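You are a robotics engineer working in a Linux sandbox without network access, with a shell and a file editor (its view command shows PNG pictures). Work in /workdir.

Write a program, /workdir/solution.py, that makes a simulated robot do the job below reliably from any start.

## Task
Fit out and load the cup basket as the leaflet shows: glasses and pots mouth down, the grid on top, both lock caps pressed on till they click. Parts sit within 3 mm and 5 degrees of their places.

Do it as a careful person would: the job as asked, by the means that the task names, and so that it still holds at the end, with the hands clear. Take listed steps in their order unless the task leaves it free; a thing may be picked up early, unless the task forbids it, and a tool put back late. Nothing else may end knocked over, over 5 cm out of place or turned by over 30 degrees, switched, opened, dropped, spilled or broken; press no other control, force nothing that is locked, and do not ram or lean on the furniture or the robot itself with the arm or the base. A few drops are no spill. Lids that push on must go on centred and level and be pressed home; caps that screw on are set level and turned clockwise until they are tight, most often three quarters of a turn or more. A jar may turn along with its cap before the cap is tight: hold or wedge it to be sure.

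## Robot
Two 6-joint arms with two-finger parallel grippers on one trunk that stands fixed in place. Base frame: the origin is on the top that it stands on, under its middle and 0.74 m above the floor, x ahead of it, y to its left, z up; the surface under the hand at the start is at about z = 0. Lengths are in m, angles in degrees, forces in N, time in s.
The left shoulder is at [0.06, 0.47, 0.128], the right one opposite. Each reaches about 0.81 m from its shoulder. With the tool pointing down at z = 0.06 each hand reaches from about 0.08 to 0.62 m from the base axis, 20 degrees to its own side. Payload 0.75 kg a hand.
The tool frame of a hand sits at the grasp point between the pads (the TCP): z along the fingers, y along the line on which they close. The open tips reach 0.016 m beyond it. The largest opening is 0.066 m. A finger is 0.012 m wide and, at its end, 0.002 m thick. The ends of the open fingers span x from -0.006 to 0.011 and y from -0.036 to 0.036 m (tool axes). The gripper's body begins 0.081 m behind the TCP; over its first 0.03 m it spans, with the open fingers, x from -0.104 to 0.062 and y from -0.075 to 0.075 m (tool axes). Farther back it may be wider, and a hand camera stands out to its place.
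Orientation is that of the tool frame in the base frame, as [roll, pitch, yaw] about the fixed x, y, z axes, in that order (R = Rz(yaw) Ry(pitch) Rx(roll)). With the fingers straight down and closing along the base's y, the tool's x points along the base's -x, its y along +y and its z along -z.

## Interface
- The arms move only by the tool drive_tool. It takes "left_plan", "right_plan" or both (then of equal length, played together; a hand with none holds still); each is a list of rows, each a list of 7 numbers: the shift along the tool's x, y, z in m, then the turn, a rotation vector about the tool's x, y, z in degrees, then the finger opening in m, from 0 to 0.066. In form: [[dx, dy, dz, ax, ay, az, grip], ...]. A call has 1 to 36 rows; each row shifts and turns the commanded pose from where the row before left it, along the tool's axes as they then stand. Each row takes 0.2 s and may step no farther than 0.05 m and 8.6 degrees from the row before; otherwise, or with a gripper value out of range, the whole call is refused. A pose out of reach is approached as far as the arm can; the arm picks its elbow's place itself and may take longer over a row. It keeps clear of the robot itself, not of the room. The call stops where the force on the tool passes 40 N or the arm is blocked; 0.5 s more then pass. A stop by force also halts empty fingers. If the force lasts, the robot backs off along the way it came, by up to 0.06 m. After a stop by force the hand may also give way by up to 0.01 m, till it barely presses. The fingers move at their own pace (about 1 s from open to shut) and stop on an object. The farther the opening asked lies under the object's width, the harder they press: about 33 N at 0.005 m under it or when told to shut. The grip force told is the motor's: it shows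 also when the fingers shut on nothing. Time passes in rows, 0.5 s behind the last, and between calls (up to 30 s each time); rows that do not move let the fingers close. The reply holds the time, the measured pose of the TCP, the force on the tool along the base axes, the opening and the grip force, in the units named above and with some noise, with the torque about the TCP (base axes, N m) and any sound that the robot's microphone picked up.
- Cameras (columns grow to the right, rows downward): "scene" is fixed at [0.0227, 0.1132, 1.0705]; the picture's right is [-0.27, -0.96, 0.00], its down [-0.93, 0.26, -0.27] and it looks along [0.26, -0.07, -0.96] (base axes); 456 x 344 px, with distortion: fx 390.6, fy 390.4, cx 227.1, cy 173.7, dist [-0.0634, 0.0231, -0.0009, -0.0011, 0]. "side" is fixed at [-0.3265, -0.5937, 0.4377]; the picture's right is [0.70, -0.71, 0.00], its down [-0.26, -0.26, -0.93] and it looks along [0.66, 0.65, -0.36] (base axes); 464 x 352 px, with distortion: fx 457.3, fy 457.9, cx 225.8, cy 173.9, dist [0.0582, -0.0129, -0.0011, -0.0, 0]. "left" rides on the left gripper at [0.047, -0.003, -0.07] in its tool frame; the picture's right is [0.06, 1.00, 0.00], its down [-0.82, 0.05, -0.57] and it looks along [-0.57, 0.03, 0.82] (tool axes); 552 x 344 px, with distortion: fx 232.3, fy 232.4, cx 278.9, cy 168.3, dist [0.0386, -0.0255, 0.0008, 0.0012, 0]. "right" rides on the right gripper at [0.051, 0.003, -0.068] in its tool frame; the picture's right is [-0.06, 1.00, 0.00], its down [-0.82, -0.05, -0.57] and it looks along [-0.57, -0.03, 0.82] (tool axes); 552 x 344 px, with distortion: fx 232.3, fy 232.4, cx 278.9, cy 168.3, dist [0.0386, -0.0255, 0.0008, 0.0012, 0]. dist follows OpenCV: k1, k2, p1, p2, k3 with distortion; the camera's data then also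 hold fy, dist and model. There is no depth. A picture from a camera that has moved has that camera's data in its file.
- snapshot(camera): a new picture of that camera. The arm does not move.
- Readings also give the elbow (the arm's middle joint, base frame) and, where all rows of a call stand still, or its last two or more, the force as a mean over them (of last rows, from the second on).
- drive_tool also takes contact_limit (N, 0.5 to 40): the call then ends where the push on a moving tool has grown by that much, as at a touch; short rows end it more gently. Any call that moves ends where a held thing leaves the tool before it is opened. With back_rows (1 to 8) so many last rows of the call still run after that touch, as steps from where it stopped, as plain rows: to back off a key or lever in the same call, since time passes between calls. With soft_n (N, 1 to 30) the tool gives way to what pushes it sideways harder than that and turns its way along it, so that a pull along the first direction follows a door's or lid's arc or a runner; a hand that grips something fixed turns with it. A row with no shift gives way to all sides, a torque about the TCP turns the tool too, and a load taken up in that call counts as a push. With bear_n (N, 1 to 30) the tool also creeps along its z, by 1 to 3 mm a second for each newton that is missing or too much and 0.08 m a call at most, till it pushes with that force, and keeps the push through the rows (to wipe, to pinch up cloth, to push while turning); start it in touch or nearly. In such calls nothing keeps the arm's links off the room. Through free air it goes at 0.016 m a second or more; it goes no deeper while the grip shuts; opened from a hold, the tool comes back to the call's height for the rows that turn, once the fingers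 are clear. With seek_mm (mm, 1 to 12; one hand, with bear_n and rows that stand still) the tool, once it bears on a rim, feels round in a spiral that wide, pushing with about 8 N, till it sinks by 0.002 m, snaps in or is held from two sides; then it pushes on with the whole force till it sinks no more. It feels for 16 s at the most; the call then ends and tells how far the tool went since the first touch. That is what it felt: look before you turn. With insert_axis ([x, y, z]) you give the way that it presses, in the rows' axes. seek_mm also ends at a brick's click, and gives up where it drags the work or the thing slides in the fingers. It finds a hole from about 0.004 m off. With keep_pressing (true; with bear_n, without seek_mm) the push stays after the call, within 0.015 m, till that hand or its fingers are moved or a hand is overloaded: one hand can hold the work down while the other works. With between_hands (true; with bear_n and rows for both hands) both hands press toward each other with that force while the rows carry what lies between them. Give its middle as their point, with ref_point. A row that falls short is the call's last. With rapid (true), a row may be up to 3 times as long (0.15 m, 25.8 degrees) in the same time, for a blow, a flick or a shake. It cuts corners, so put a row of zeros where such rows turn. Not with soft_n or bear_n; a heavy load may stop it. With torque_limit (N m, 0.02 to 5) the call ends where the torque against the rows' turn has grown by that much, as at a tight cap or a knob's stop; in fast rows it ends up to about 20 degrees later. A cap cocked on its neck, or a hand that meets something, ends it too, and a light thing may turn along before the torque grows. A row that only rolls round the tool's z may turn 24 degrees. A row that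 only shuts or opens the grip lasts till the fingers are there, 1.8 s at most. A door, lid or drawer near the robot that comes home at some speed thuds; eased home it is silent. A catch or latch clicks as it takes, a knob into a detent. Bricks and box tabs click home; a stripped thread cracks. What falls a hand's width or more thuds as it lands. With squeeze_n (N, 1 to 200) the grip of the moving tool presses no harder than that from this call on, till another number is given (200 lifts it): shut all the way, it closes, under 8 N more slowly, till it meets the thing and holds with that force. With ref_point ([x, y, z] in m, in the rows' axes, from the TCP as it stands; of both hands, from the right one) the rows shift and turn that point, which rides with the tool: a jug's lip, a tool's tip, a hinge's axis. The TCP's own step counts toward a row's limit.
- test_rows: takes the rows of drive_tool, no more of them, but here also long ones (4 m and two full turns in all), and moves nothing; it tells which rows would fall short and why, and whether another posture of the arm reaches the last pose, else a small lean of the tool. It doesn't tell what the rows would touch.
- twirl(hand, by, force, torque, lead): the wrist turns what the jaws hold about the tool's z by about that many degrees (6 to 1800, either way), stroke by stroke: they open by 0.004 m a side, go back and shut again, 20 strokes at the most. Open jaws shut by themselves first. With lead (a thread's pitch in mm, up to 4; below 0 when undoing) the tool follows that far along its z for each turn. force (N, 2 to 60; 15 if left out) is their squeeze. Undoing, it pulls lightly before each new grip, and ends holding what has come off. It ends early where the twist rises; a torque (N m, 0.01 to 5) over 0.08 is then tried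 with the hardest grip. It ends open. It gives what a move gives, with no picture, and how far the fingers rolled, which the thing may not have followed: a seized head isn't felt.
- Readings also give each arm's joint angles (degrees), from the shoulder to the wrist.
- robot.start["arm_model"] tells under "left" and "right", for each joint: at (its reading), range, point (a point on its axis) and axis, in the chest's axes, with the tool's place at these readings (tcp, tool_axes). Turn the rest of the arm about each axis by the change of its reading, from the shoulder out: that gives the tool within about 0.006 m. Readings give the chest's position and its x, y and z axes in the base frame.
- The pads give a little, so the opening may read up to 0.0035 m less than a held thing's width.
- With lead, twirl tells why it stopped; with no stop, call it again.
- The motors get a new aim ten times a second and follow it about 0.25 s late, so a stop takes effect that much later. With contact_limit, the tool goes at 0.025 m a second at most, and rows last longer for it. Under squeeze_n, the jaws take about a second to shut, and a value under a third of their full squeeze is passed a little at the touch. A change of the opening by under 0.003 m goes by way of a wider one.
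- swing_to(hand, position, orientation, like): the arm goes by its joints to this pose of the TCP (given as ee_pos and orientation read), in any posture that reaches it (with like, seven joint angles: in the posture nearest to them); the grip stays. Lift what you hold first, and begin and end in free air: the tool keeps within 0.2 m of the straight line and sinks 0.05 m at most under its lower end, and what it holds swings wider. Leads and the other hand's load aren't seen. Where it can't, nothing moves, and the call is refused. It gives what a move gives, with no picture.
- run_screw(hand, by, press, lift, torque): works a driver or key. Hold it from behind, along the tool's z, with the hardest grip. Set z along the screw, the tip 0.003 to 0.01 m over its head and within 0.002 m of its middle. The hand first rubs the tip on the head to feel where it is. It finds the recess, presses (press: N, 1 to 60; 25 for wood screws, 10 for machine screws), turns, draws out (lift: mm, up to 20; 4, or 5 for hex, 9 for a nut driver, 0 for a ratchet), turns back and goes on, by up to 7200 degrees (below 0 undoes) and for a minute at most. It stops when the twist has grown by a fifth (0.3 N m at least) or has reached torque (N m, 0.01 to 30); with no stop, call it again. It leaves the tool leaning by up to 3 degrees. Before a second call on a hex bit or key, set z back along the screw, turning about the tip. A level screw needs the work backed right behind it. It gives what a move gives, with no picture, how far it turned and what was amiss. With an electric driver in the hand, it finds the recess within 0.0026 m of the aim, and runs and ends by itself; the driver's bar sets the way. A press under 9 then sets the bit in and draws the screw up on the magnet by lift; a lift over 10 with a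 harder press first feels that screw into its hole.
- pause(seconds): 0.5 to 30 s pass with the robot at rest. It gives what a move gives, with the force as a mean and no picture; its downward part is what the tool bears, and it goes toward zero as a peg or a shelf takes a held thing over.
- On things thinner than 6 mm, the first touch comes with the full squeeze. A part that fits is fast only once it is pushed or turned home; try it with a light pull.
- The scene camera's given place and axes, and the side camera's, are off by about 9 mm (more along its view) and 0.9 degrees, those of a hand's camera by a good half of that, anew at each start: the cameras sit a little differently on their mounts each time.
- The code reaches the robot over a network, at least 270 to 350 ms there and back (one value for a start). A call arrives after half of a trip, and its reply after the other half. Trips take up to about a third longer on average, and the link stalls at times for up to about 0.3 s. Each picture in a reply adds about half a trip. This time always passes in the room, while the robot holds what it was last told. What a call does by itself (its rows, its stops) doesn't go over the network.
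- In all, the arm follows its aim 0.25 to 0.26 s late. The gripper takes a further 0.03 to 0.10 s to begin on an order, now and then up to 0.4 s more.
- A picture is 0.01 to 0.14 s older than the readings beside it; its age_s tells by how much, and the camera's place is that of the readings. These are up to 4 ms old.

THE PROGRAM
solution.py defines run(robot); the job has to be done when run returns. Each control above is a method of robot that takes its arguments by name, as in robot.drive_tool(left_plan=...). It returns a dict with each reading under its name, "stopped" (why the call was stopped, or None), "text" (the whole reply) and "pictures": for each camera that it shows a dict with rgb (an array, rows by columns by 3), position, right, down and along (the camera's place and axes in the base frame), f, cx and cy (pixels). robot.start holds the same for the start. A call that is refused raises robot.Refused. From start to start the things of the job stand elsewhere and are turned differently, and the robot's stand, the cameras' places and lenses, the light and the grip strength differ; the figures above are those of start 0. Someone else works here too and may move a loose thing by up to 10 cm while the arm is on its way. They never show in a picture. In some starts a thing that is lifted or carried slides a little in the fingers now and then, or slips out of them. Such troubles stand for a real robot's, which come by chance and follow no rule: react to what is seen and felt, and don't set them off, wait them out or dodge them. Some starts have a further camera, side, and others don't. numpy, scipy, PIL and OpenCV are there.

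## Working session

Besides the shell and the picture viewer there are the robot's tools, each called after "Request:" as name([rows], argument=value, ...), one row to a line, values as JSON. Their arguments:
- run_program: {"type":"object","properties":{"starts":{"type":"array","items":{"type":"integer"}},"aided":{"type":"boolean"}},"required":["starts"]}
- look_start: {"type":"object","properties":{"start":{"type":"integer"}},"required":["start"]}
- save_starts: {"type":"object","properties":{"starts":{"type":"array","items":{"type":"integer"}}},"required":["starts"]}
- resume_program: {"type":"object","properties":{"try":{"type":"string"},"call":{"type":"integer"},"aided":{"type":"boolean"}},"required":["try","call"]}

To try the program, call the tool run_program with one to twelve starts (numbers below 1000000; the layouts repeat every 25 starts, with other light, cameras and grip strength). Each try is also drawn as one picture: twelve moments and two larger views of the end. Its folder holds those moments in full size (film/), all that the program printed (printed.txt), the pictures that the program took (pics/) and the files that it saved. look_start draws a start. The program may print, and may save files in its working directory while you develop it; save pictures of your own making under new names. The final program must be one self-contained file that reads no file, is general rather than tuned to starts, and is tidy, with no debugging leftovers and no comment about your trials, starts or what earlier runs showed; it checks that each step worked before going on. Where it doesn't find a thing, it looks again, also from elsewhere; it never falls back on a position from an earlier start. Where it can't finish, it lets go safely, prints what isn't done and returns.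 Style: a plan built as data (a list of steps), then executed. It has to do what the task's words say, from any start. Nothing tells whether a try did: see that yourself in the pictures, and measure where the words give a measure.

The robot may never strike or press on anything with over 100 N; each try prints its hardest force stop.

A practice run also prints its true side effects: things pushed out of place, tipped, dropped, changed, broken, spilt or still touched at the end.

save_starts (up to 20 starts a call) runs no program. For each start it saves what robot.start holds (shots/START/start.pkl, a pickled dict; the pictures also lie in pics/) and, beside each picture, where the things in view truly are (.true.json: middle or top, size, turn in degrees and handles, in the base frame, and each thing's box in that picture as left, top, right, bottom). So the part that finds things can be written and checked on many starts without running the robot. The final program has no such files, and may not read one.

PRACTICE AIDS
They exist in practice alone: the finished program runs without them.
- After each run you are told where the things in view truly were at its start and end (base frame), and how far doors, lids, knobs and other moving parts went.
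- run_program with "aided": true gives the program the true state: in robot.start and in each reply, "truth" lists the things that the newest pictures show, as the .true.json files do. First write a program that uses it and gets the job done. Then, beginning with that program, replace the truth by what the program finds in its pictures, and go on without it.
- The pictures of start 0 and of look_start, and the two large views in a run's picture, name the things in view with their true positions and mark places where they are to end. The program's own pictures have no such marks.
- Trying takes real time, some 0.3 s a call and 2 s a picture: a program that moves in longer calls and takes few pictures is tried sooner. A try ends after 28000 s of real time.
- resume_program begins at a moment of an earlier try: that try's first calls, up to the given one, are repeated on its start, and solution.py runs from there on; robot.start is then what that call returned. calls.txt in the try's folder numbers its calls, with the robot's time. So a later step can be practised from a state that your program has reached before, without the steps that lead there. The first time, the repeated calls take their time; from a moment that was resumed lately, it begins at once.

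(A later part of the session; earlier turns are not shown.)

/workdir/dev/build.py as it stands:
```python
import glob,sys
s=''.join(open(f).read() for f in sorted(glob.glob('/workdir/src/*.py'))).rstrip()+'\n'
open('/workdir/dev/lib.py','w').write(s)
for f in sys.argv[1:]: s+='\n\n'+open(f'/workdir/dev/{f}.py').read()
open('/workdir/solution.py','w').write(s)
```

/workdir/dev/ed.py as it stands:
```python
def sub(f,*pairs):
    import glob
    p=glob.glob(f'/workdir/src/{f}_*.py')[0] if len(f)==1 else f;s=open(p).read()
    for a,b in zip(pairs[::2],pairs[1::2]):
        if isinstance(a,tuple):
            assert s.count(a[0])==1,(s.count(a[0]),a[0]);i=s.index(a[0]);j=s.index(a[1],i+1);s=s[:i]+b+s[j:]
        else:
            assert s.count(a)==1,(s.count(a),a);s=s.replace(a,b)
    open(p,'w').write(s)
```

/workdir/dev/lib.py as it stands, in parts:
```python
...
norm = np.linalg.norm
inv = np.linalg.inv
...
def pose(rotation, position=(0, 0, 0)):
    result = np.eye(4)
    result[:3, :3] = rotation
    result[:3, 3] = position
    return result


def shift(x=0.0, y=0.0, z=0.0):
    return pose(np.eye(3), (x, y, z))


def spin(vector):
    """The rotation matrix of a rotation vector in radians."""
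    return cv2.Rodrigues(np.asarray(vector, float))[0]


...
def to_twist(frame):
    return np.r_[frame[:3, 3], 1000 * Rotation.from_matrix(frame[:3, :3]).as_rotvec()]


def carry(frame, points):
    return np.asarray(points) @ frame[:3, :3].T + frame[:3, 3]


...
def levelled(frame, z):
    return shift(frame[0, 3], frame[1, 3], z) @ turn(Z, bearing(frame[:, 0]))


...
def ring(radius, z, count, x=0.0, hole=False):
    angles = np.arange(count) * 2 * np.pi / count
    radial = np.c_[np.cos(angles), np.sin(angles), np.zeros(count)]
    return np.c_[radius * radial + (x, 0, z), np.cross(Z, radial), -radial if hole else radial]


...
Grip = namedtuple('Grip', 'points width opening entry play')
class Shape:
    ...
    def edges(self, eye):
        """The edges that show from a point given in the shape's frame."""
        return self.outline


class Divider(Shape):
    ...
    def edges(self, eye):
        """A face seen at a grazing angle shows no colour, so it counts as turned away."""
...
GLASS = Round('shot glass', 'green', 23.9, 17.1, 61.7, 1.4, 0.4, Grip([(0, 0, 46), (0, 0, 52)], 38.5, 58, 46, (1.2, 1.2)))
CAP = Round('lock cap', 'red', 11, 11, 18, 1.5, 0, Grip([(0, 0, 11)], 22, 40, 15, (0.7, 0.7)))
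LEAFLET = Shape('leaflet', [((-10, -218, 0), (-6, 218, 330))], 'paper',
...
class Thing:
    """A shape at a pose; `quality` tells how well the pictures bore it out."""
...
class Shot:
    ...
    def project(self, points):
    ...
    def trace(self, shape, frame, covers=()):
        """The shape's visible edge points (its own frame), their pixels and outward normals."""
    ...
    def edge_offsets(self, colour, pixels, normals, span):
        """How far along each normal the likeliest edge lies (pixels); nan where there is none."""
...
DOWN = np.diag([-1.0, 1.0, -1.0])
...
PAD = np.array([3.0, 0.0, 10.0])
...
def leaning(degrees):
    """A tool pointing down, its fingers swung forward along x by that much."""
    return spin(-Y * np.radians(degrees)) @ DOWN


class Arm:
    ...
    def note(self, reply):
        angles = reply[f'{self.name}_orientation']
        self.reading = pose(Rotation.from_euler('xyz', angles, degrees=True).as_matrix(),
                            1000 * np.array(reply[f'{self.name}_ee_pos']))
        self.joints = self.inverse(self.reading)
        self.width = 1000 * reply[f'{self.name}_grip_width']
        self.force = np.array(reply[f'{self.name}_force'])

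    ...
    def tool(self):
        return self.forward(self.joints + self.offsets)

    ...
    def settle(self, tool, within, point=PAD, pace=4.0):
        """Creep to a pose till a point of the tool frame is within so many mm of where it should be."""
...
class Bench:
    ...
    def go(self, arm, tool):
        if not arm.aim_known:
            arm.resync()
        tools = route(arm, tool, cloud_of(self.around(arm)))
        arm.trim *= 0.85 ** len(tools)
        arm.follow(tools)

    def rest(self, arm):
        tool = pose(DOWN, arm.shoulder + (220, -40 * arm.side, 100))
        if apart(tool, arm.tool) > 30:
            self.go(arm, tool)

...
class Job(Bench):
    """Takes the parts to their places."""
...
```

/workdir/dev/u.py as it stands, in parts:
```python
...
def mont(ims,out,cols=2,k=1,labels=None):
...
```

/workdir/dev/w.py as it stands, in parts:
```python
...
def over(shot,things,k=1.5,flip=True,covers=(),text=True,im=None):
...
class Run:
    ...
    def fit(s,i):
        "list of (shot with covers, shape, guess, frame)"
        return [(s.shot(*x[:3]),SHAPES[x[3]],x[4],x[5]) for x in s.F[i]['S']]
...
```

View /workdir/v/a.png

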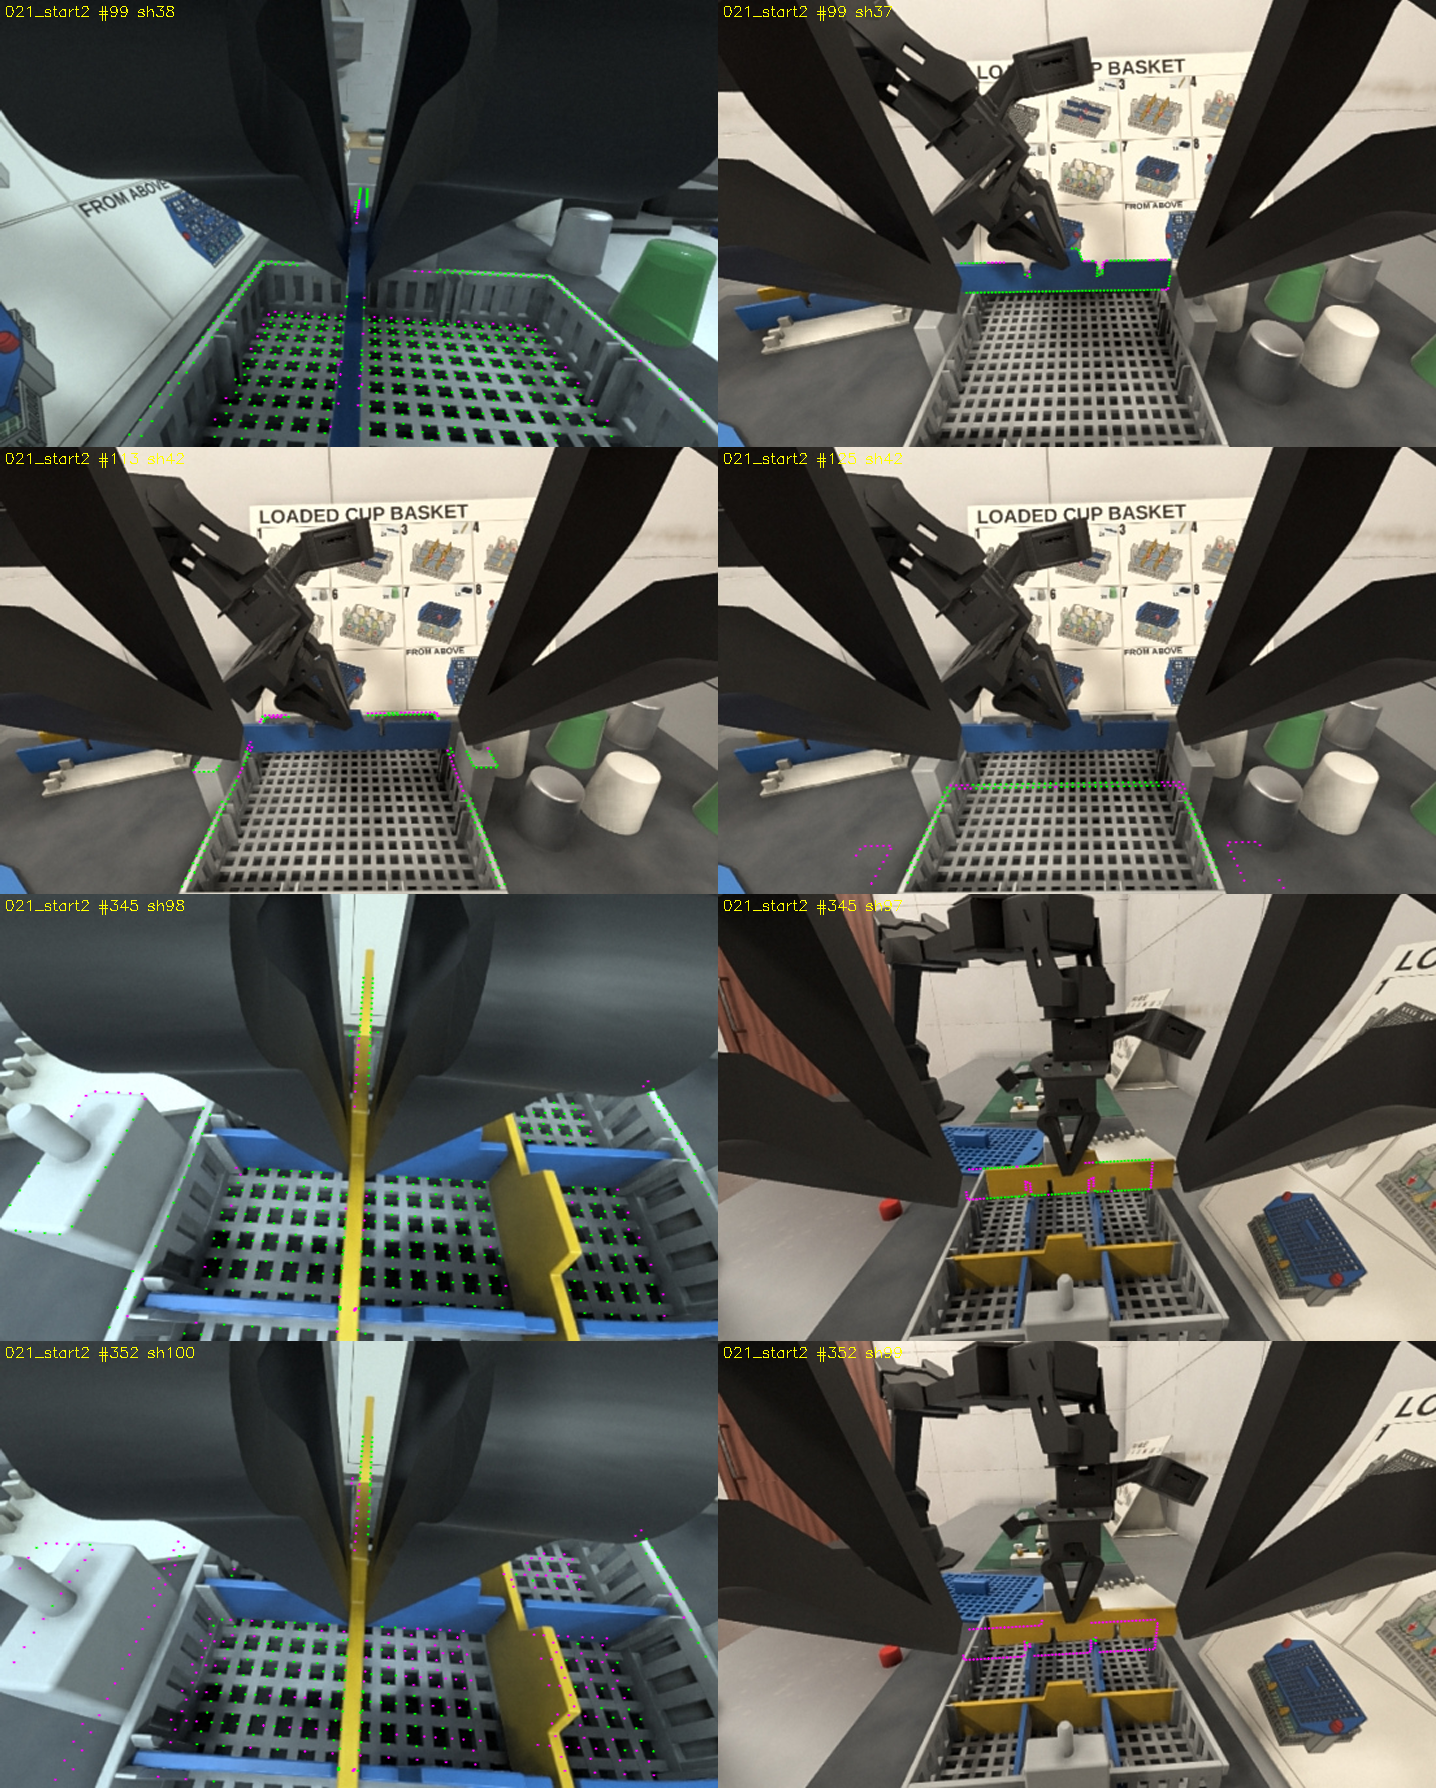

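```bash
cd /workdir && cat > dev/t2.py <<'EOF'
np.set_printoptions(precision=1, suppress=True, linewidth=200)
def run(robot):
    job = Job(robot); L, R = job.arms
    f = open('log.txt', 'w')
    job.rest(R)
    T = pose(spin(Z * -0.9) @ DOWN, (330, 60, 190))
    for dz in (-25, 25):
        job.go(L, shift(z=-dz) @ T); L.settle(T, 0.6)
        print('settled', to_twist(inv(T) @ L.tool), file=f)
        for s in (0.5, 0.5, 1, 2, 4, 8, 16):
            r = robot.pause(seconds=s); L.note(r); print(r['time'], to_twist(inv(T) @ L.tool), file=f)
        for i in range(6):
            r = robot.drive_tool(right_plan=[[0, 0, 0.002, 0, 0, 0, 0.066]]); L.note(r); print('other', r['time'], to_twist(inv(T) @ L.tool), file=f)
        for i in range(6):
            r = robot.drive_tool(left_plan=[[0, 0, 0, 0, 0, 0, 0.066]]); L.note(r); print('zero', r['time'], to_twist(inv(T) @ L.tool), file=f)
EOF
python3 dev/build.py t2
```

```text
(no output)
```

Request:
run_program(starts=[2], aided=true)

```text
start 2: the program ran to its end; ended at 119 s after 47 calls; force stops 0; side effects: none; picture: runs/022_start2/film.png
truly, at the start (base frame, m): 
truly, at the end (base frame, m):
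```

```bash
cd /workdir && cat runs/022_start2/log.txt
```

```text
settled [-0.1  0.4 -0.3  0.  -1.7  0.6]
13.2 [-0.   0.4  0.2  0.  -1.7  0.6]
14.6 [ 0.   0.4  0.   0.  -1.7  0.6]
16.4 [ 0.2  0.4 -0.3  0.  -3.5  0.6]
19.2 [ 0.4  0.5 -0.7  0.  -3.5  0.6]
24.1 [ 0.5  0.7 -1.4  0.  -5.2  0.6]
32.9 [ 0.9  0.6 -2.4  0.  -8.7  0.6]
49.8 [  1.1   0.7  -4.5   0.  -12.2   0.6]
other 50.9 [  1.1   0.7  -4.6   0.  -12.2   0.6]
other 51.9 [  1.1   0.7  -4.7   0.  -12.2   0.6]
other 52.9 [  1.1   0.7  -4.7   0.  -14.    0.6]
other 54.0 [  1.1   0.7  -4.8   0.  -14.    0.6]
other 55.1 [  1.1   0.7  -4.9   0.  -14.    0.6]
other 56.1 [  1.2   0.7  -5.    0.  -14.    0.6]
zero 57.2 [  1.4   0.5  -5.    0.  -14.    0.6]
zero 58.3 [  1.4   0.5  -5.1   0.  -14.    0.6]
zero 59.3 [  1.4   0.5  -5.1   0.  -14.    0.6]
zero 60.4 [  1.4   0.5  -5.2   0.  -14.    0.6]
zero 61.5 [  1.4   0.5  -5.3   0.  -14.    0.6]
zero 62.5 [  1.4   0.5  -5.4   0.  -14.    0.6]
settled [ 0.1  0.2 -0.8 -0.   1.7  0.6]
69.4 [-0.   0.2 -0.8 -0.   1.7  0.6]
70.8 [-0.2  0.2 -0.9 -0.   1.7  0.6]
72.6 [-0.2  0.3 -0.9 -0.   1.7  0.6]
75.5 [-0.5  0.3 -0.9 -0.   1.7  0.6]
80.3 [-0.6  0.3 -0.8 -0.   1.7  0.6]
89.1 [-0.9  0.  -0.6 -1.7  3.5  0.6]
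106.0 [-0.7  0.3  0.  -1.7  5.2  0.6]
other 107.0 [-0.7  0.3  0.1 -1.7  5.2  0.6]
other 108.1 [-0.7  0.3  0.1 -1.7  5.2  0.6]
other 109.1 [-0.7  0.3  0.1 -1.7  5.2  0.6]
other 110.2 [-0.7  0.3  0.2 -1.7  5.2  0.6]
other 111.2 [-0.7  0.3  0.2 -1.7  5.2  0.6]
other 112.2 [-0.7  0.3  0.2 -1.7  5.2  0.6]
zero 113.3 [-0.7  0.3  0.3 -1.7  5.2  0.6]
zero 114.3 [-0.7  0.3  0.3 -1.7  5.2  0.6]
zero 115.4 [-0.8  0.2  0.3 -1.7  5.2  0.6]
zero 116.4 [-0.8  0.2  0.4 -1.7  5.2  0.6]
zero 117.5 [-0.8  0.2  0.4 -1.7  7.   0.6]
zero 118.6 [-0.8  0.2  0.4 -1.7  7.   0.6]
```

```bash
cd /workdir && ./lg 021_start2 508 528; cat dev/cupcal.py; cat > dev/t.py <<'EOF'
from w import *
ims=[]
for r,fs in (('021_start0',(353,355,361,375)),('021_start11',(384,386,392,406)),('021_start7',(465,471))):
    R=Run(r)
    for i in fs:
        for sh,shape,g,f in R.fit(i):
            if shape is not CAP: continue
            c=sh.project(carry(f,[(0,0,9)]))[0];s=int(26*232/norm(sh.eye-f[:3,3]));k=170/s
            im=over(sh,[Thing(shape,f)],k,flip=False,text=False)
            im=cv2.copyMakeBorder(im,200,200,200,200,0);x,y=(c*k+200).astype(int)
            ims.append(im[y-165:y+165,x-165:x+165][::-1,::-1].copy())
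mont(ims,'v/a.png',5)
EOF
./py dev/t.py
```

```text
 508    go right [ 405.6 -145.6  192.1] [ 31.  69.  80.  33.  64. -70.]
 509    go left [580.9 215.4 168.6] [-26.  23.   0.   0. 112.  49.]
 513   pick left cross divider [556.5 212.1   4.5 -75.5   0.2] lean 0 at [ 0.  0. 34.] cost 6.6
 513     fit#330 grasp cross divider[93] 106/106 [-2.5  0.4 -0.3  0.9 -0.1 -0.5]
 516    settle left [ 0.5  1.4 -1.6 -1.   2.5 -1.6] F [1.4 0.  3.2]
 516     fit#331 grasp cross divider[93] 102/102 cross divider[94] 87/94 [-7.6  0.1 -1.8  0.2 -0.  -0.1]
 516     fit#332 grasp cross divider[94] 77/92 [-0.4  0.  -0.  -0.  -0.  -0.2]
 518    settle left [-0.5  0.1 -0.1  2.8  2.9 -1.1] F [ 8.7 -5.   0.2]
 520    settle left [-0.3 -0.6  1.5  3.1  1.   1. ] F [ 1.8 -0.6  1.9]
 522    grip left 0 2.8 F [ 2.6 -1.9  2.5]
 524    go left [404.8  43.9 107.9] [-51.  36.  36.   0.  90. -51.]
from w import *
from scipy.optimize import minimize
runs=[Run(r) for r in sys.argv[1].split(',')]
for base in [SHAPES[n.replace('_',' ')] for n in sys.argv[2:]]:
    D=[]
    for R in runs:
        for i,f in enumerate(R.F):
            if f['S'][-1][3]!=base.name: continue
            if f['who']=='pick' and len(f['S'])==2 and f['S'][1][6]>20:
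                L=R.fit(i);D.append(('pick',[x[0] for x in L],levelled(L[0][3],L[0][3][2,3]),(3,3,3,3,3,.01),None))
            if f['who']=='check':
                L=R.fit(i);B=L[0][3];loc=inv(B)@L[1][3];far=L[2][0];far.frame=L[1][3]@inv(L[2][3])@far.frame
                D.append(('check',[L[1][0],far],B@levelled(loc,4.6),(3,3,.05,.5,.5,.01),B))
            if f['who']=='measure_load' and f['S'][2][7]>25:
                L=R.fit(i);far=L[2][0];far.frame=L[1][3]@inv(L[2][3])@far.frame
                D.append(('held',[L[1][0],far],L[1][3],(3,3,3,10,20,.01),None))
    def cost(p,show=False):
        sh=Round('x',base.colour,p[0],p[1],p[2],max(p[3],.2),p[4]);c=[];q={}
        for kind,S,fr,sl,B in D:
            t=fit(S,sh,fr,sl,spans=(4,2))
            for s in S:
                P,u,n=s.trace(sh,t.frame)
                if len(P): o=np.nan_to_num(s.edge_offsets(sh.colour,u,n,2.5),nan=2.5);c.append(np.log1p((o/.6)**2))
            q.setdefault(kind,[]).append(t.quality)
        if show: print({k:(len(v),round(np.mean(v),2),round(min(v),2)) for k,v in q.items()})
        return np.concatenate(c).mean()
    p=np.array([base.profile[0][0],base.profile[1][0],base.height,base.height-base.profile[1][1],base.fade]);print(base.name,cost(p,1))
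    r=minimize(cost,p,method='Nelder-Mead',options=dict(initial_simplex=np.vstack([p,p+np.diag([.5,.5,-.8,1,.5])]),maxfev=130));print(r.x,cost(r.x,1),flush=True)
```

View /workdir/v/a.png

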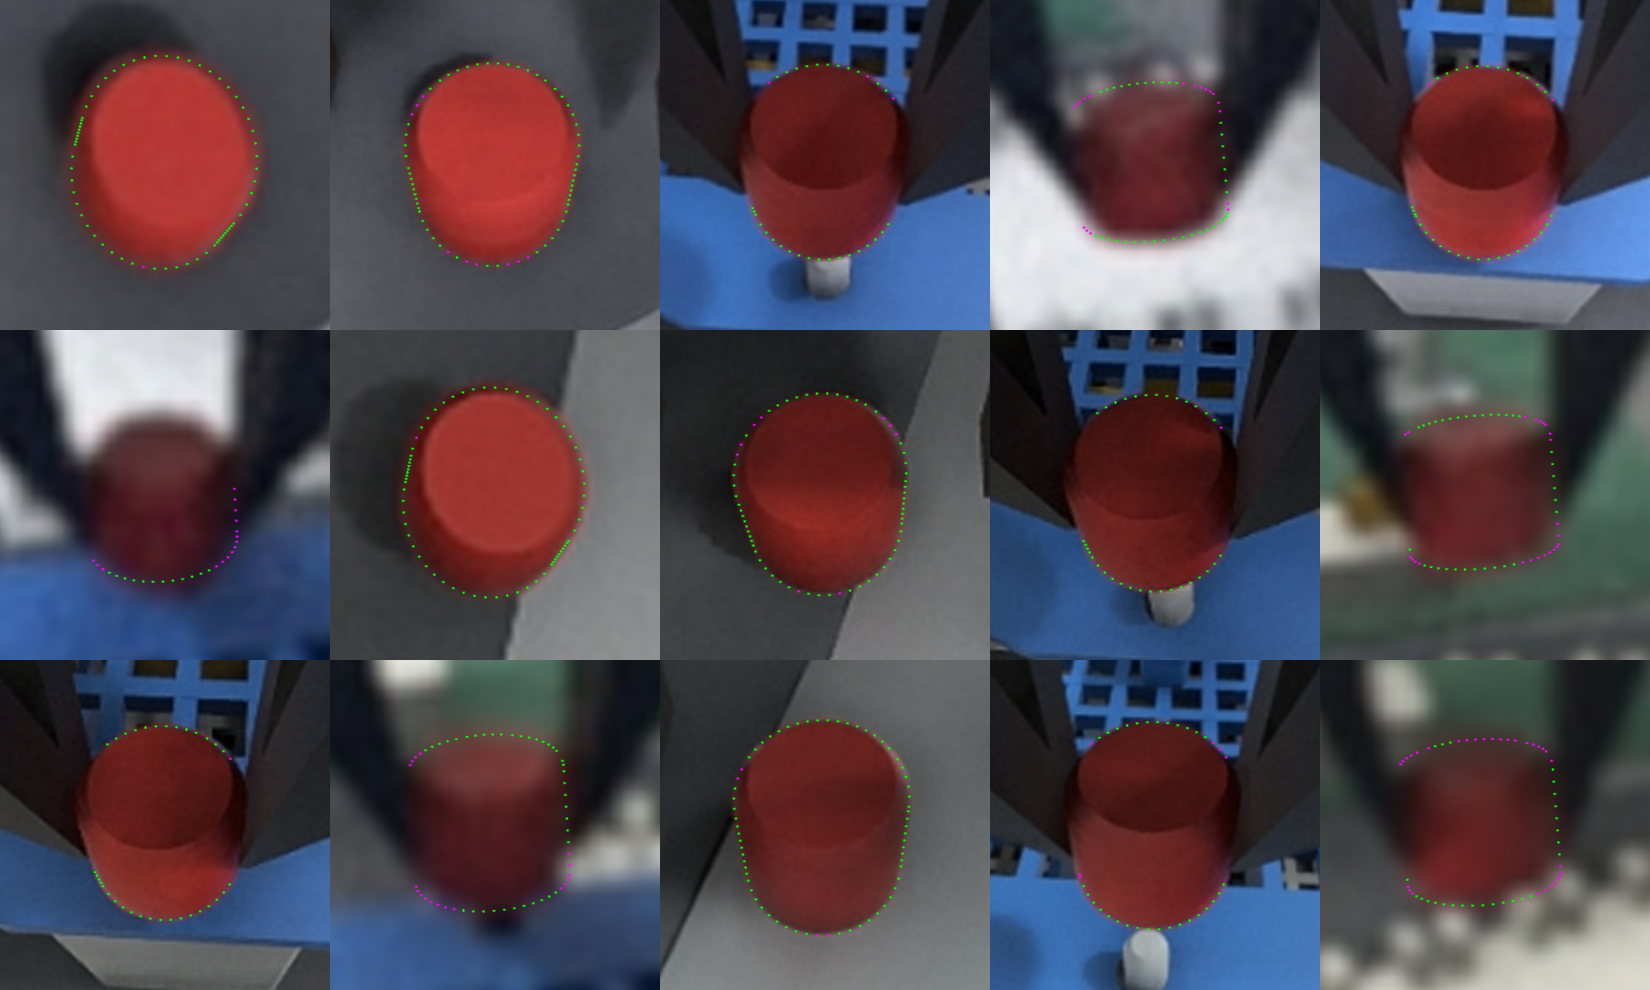

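```bash
cd /workdir && cat > dev/t.py <<'EOF'
from ed import sub
sub('b',
('class Round(Shape):', '    def edges(self, eye):\n        found, facing_below'),
'''class Round(Shape):
    """A body with a profile of (radius, height) pairs; the outer `fade` mm of its sides show no colour."""
    turns = tuple(range(0, 360, 15))

    def __init__(self, name, colour, profile, fade, grip):
        self.profile, self.fade = profile, fade
        foot, head, height = profile[0][0], profile[1][0], profile[-1][1]
        half = (foot + head) / 2
        super().__init__(name, [((-half, -half, 0), (half, half, height))], colour, ring(*profile[-2], 48), grip)
        self.cloud = np.vstack([ring(r, z, 16)[:, :3] for r, z in np.linspace((foot, 0), (head, height), 4)])
        self.radius = foot

''',
('CREAM_POT = Round', 'LEAFLET = Shape'),
'''CREAM_POT = Round('cream pot', 'grey', ((24, 0), (18.9, 54.5), (17.8, 57), (15.3, 58.1)), 0.1,
                  Grip([(0, 0, 43), (0, 0, 47)], 40.5, 58, 46, (1, 1)))
SAUCE_POT = Round('sauce pot', 'grey', ((24, 0), (19, 53.4), (18.2, 55.4), (16.2, 56.2)), 0.3,
                  Grip([(0, 0, 43), (0, 0, 47)], 40.5, 58, 46, (1, 1)))
GLASS = Round('shot glass', 'green', ((23.9, 0), (17.1, 60.3), (16.7, 61.3), (15.7, 61.7)), 0.4,
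              Grip([(0, 0, 46), (0, 0, 52)], 38.5, 58, 46, (1, 1)))
CAP = Round('lock cap', 'red', ((11, 0), (11, 13), (9, 18)), 0.0, Grip([(0, 0, 11)], 21.5, 40, 15, (0.7, 0.7)))
''')
EOF
./py dev/t.py; python3 dev/build.py dbg t1; cat > dev/capcal.py <<'EOF'
from w import *
from scipy.optimize import minimize
D=[]
for R in [Run(r) for r in sys.argv[1].split(',')]:
    for i,f in enumerate(R.F):
        if f['S'][-1][3]!='lock cap': continue
        L=R.fit(i)
        if f['who']=='grasp' and len(f['S'])==2: D.append(('pick',[x[0] for x in L],levelled(L[0][3],L[0][3][2,3]),(3,3,3,3,3,.01)))
        if f['who']=='measure_load':
            T=L[1][3].copy();T[:3,:3]=L[1][0].tool[:3,:3]@inv(leaning(10 if '7' in R.d[-1] else 0));D.append(('held',[L[1][0]],T,(3,3,3,5,5,.01)))
def cost(p,show=False):
    sh=Round('x','red',((p[0],0),(p[1],p[2]),(p[3],p[4])),0,None);c=[]
    for kind,S,fr,sl in D:
        t=fit(S,sh,fr,sl,spans=(5,3,2))
        for s in S:
            P,u,n=s.trace(sh,t.frame);o=np.nan_to_num(s.edge_offsets(sh.colour,u,n,2.5),nan=2.5);c.append(np.log1p((o/.6)**2))
        if show: print(kind,round(t.quality,2),t.frame[2,3].round(1),carry(inv(t.frame)@S[0].tool,PAD))
    return np.concatenate(c).mean()
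p=np.array([11,11,13,9,18.]);print(cost(p))
r=minimize(cost,p,method='Nelder-Mead',options=dict(initial_simplex=np.vstack([p,p+np.diag([-.3,-.3,1,.5,-.5])]),maxfev=150));print(r.x,cost(r.x,1))
EOF
./py dev/capcal.py 021_start0,021_start11,021_start7
```

```text
0.264222188036557
pick 0.93 3.1 [  2.85  25.11 127.54]
held 0.97 121.5 [1.75 0.05 9.3 ]
held 0.97 121.5 [1.74 0.05 9.32]
held 1.0 100.1 [1.89 0.02 9.  ]
held 1.0 100.1 [1.89 0.02 9.  ]
held 1.0 90.0 [2.04 0.   8.74]
held 1.0 90.0 [ 2.04 -0.    8.75]
pick 0.94 4.0 [ -1.09  28.23 126.96]
held 1.0 120.0 [1.19 0.11 9.71]
held 1.0 120.1 [1.19 0.1  9.7 ]
held 0.97 101.2 [1.14 0.01 9.83]
held 0.97 101.2 [1.14 0.01 9.83]
held 1.0 91.0 [1.37 0.02 9.22]
held 1.0 91.0 [1.37 0.02 9.22]
pick 0.7 -2.1 [-23.44  25.84 132.07]
held 0.97 121.4 [1.1  0.   9.17]
held 1.0 121.4 [1.1  0.   9.17]
held 0.95 103.5 [ 1.33 -0.04  8.87]
held 0.95 103.5 [ 1.32 -0.04  8.88]
held 1.0 103.2 [ 1.24 -0.03  9.02]
held 1.0 103.2 [ 1.24 -0.03  9.02]
held 0.97 102.1 [ 1.29 -0.04  8.95]
held 0.97 102.1 [ 1.29 -0.03  8.94]
held 1.0 91.0 [ 1.58 -0.03  8.4 ]
held 1.0 91.0 [ 1.59 -0.03  8.4 ]
[10.82 10.82 11.3   9.17 17.72] 0.2212787450395409
```

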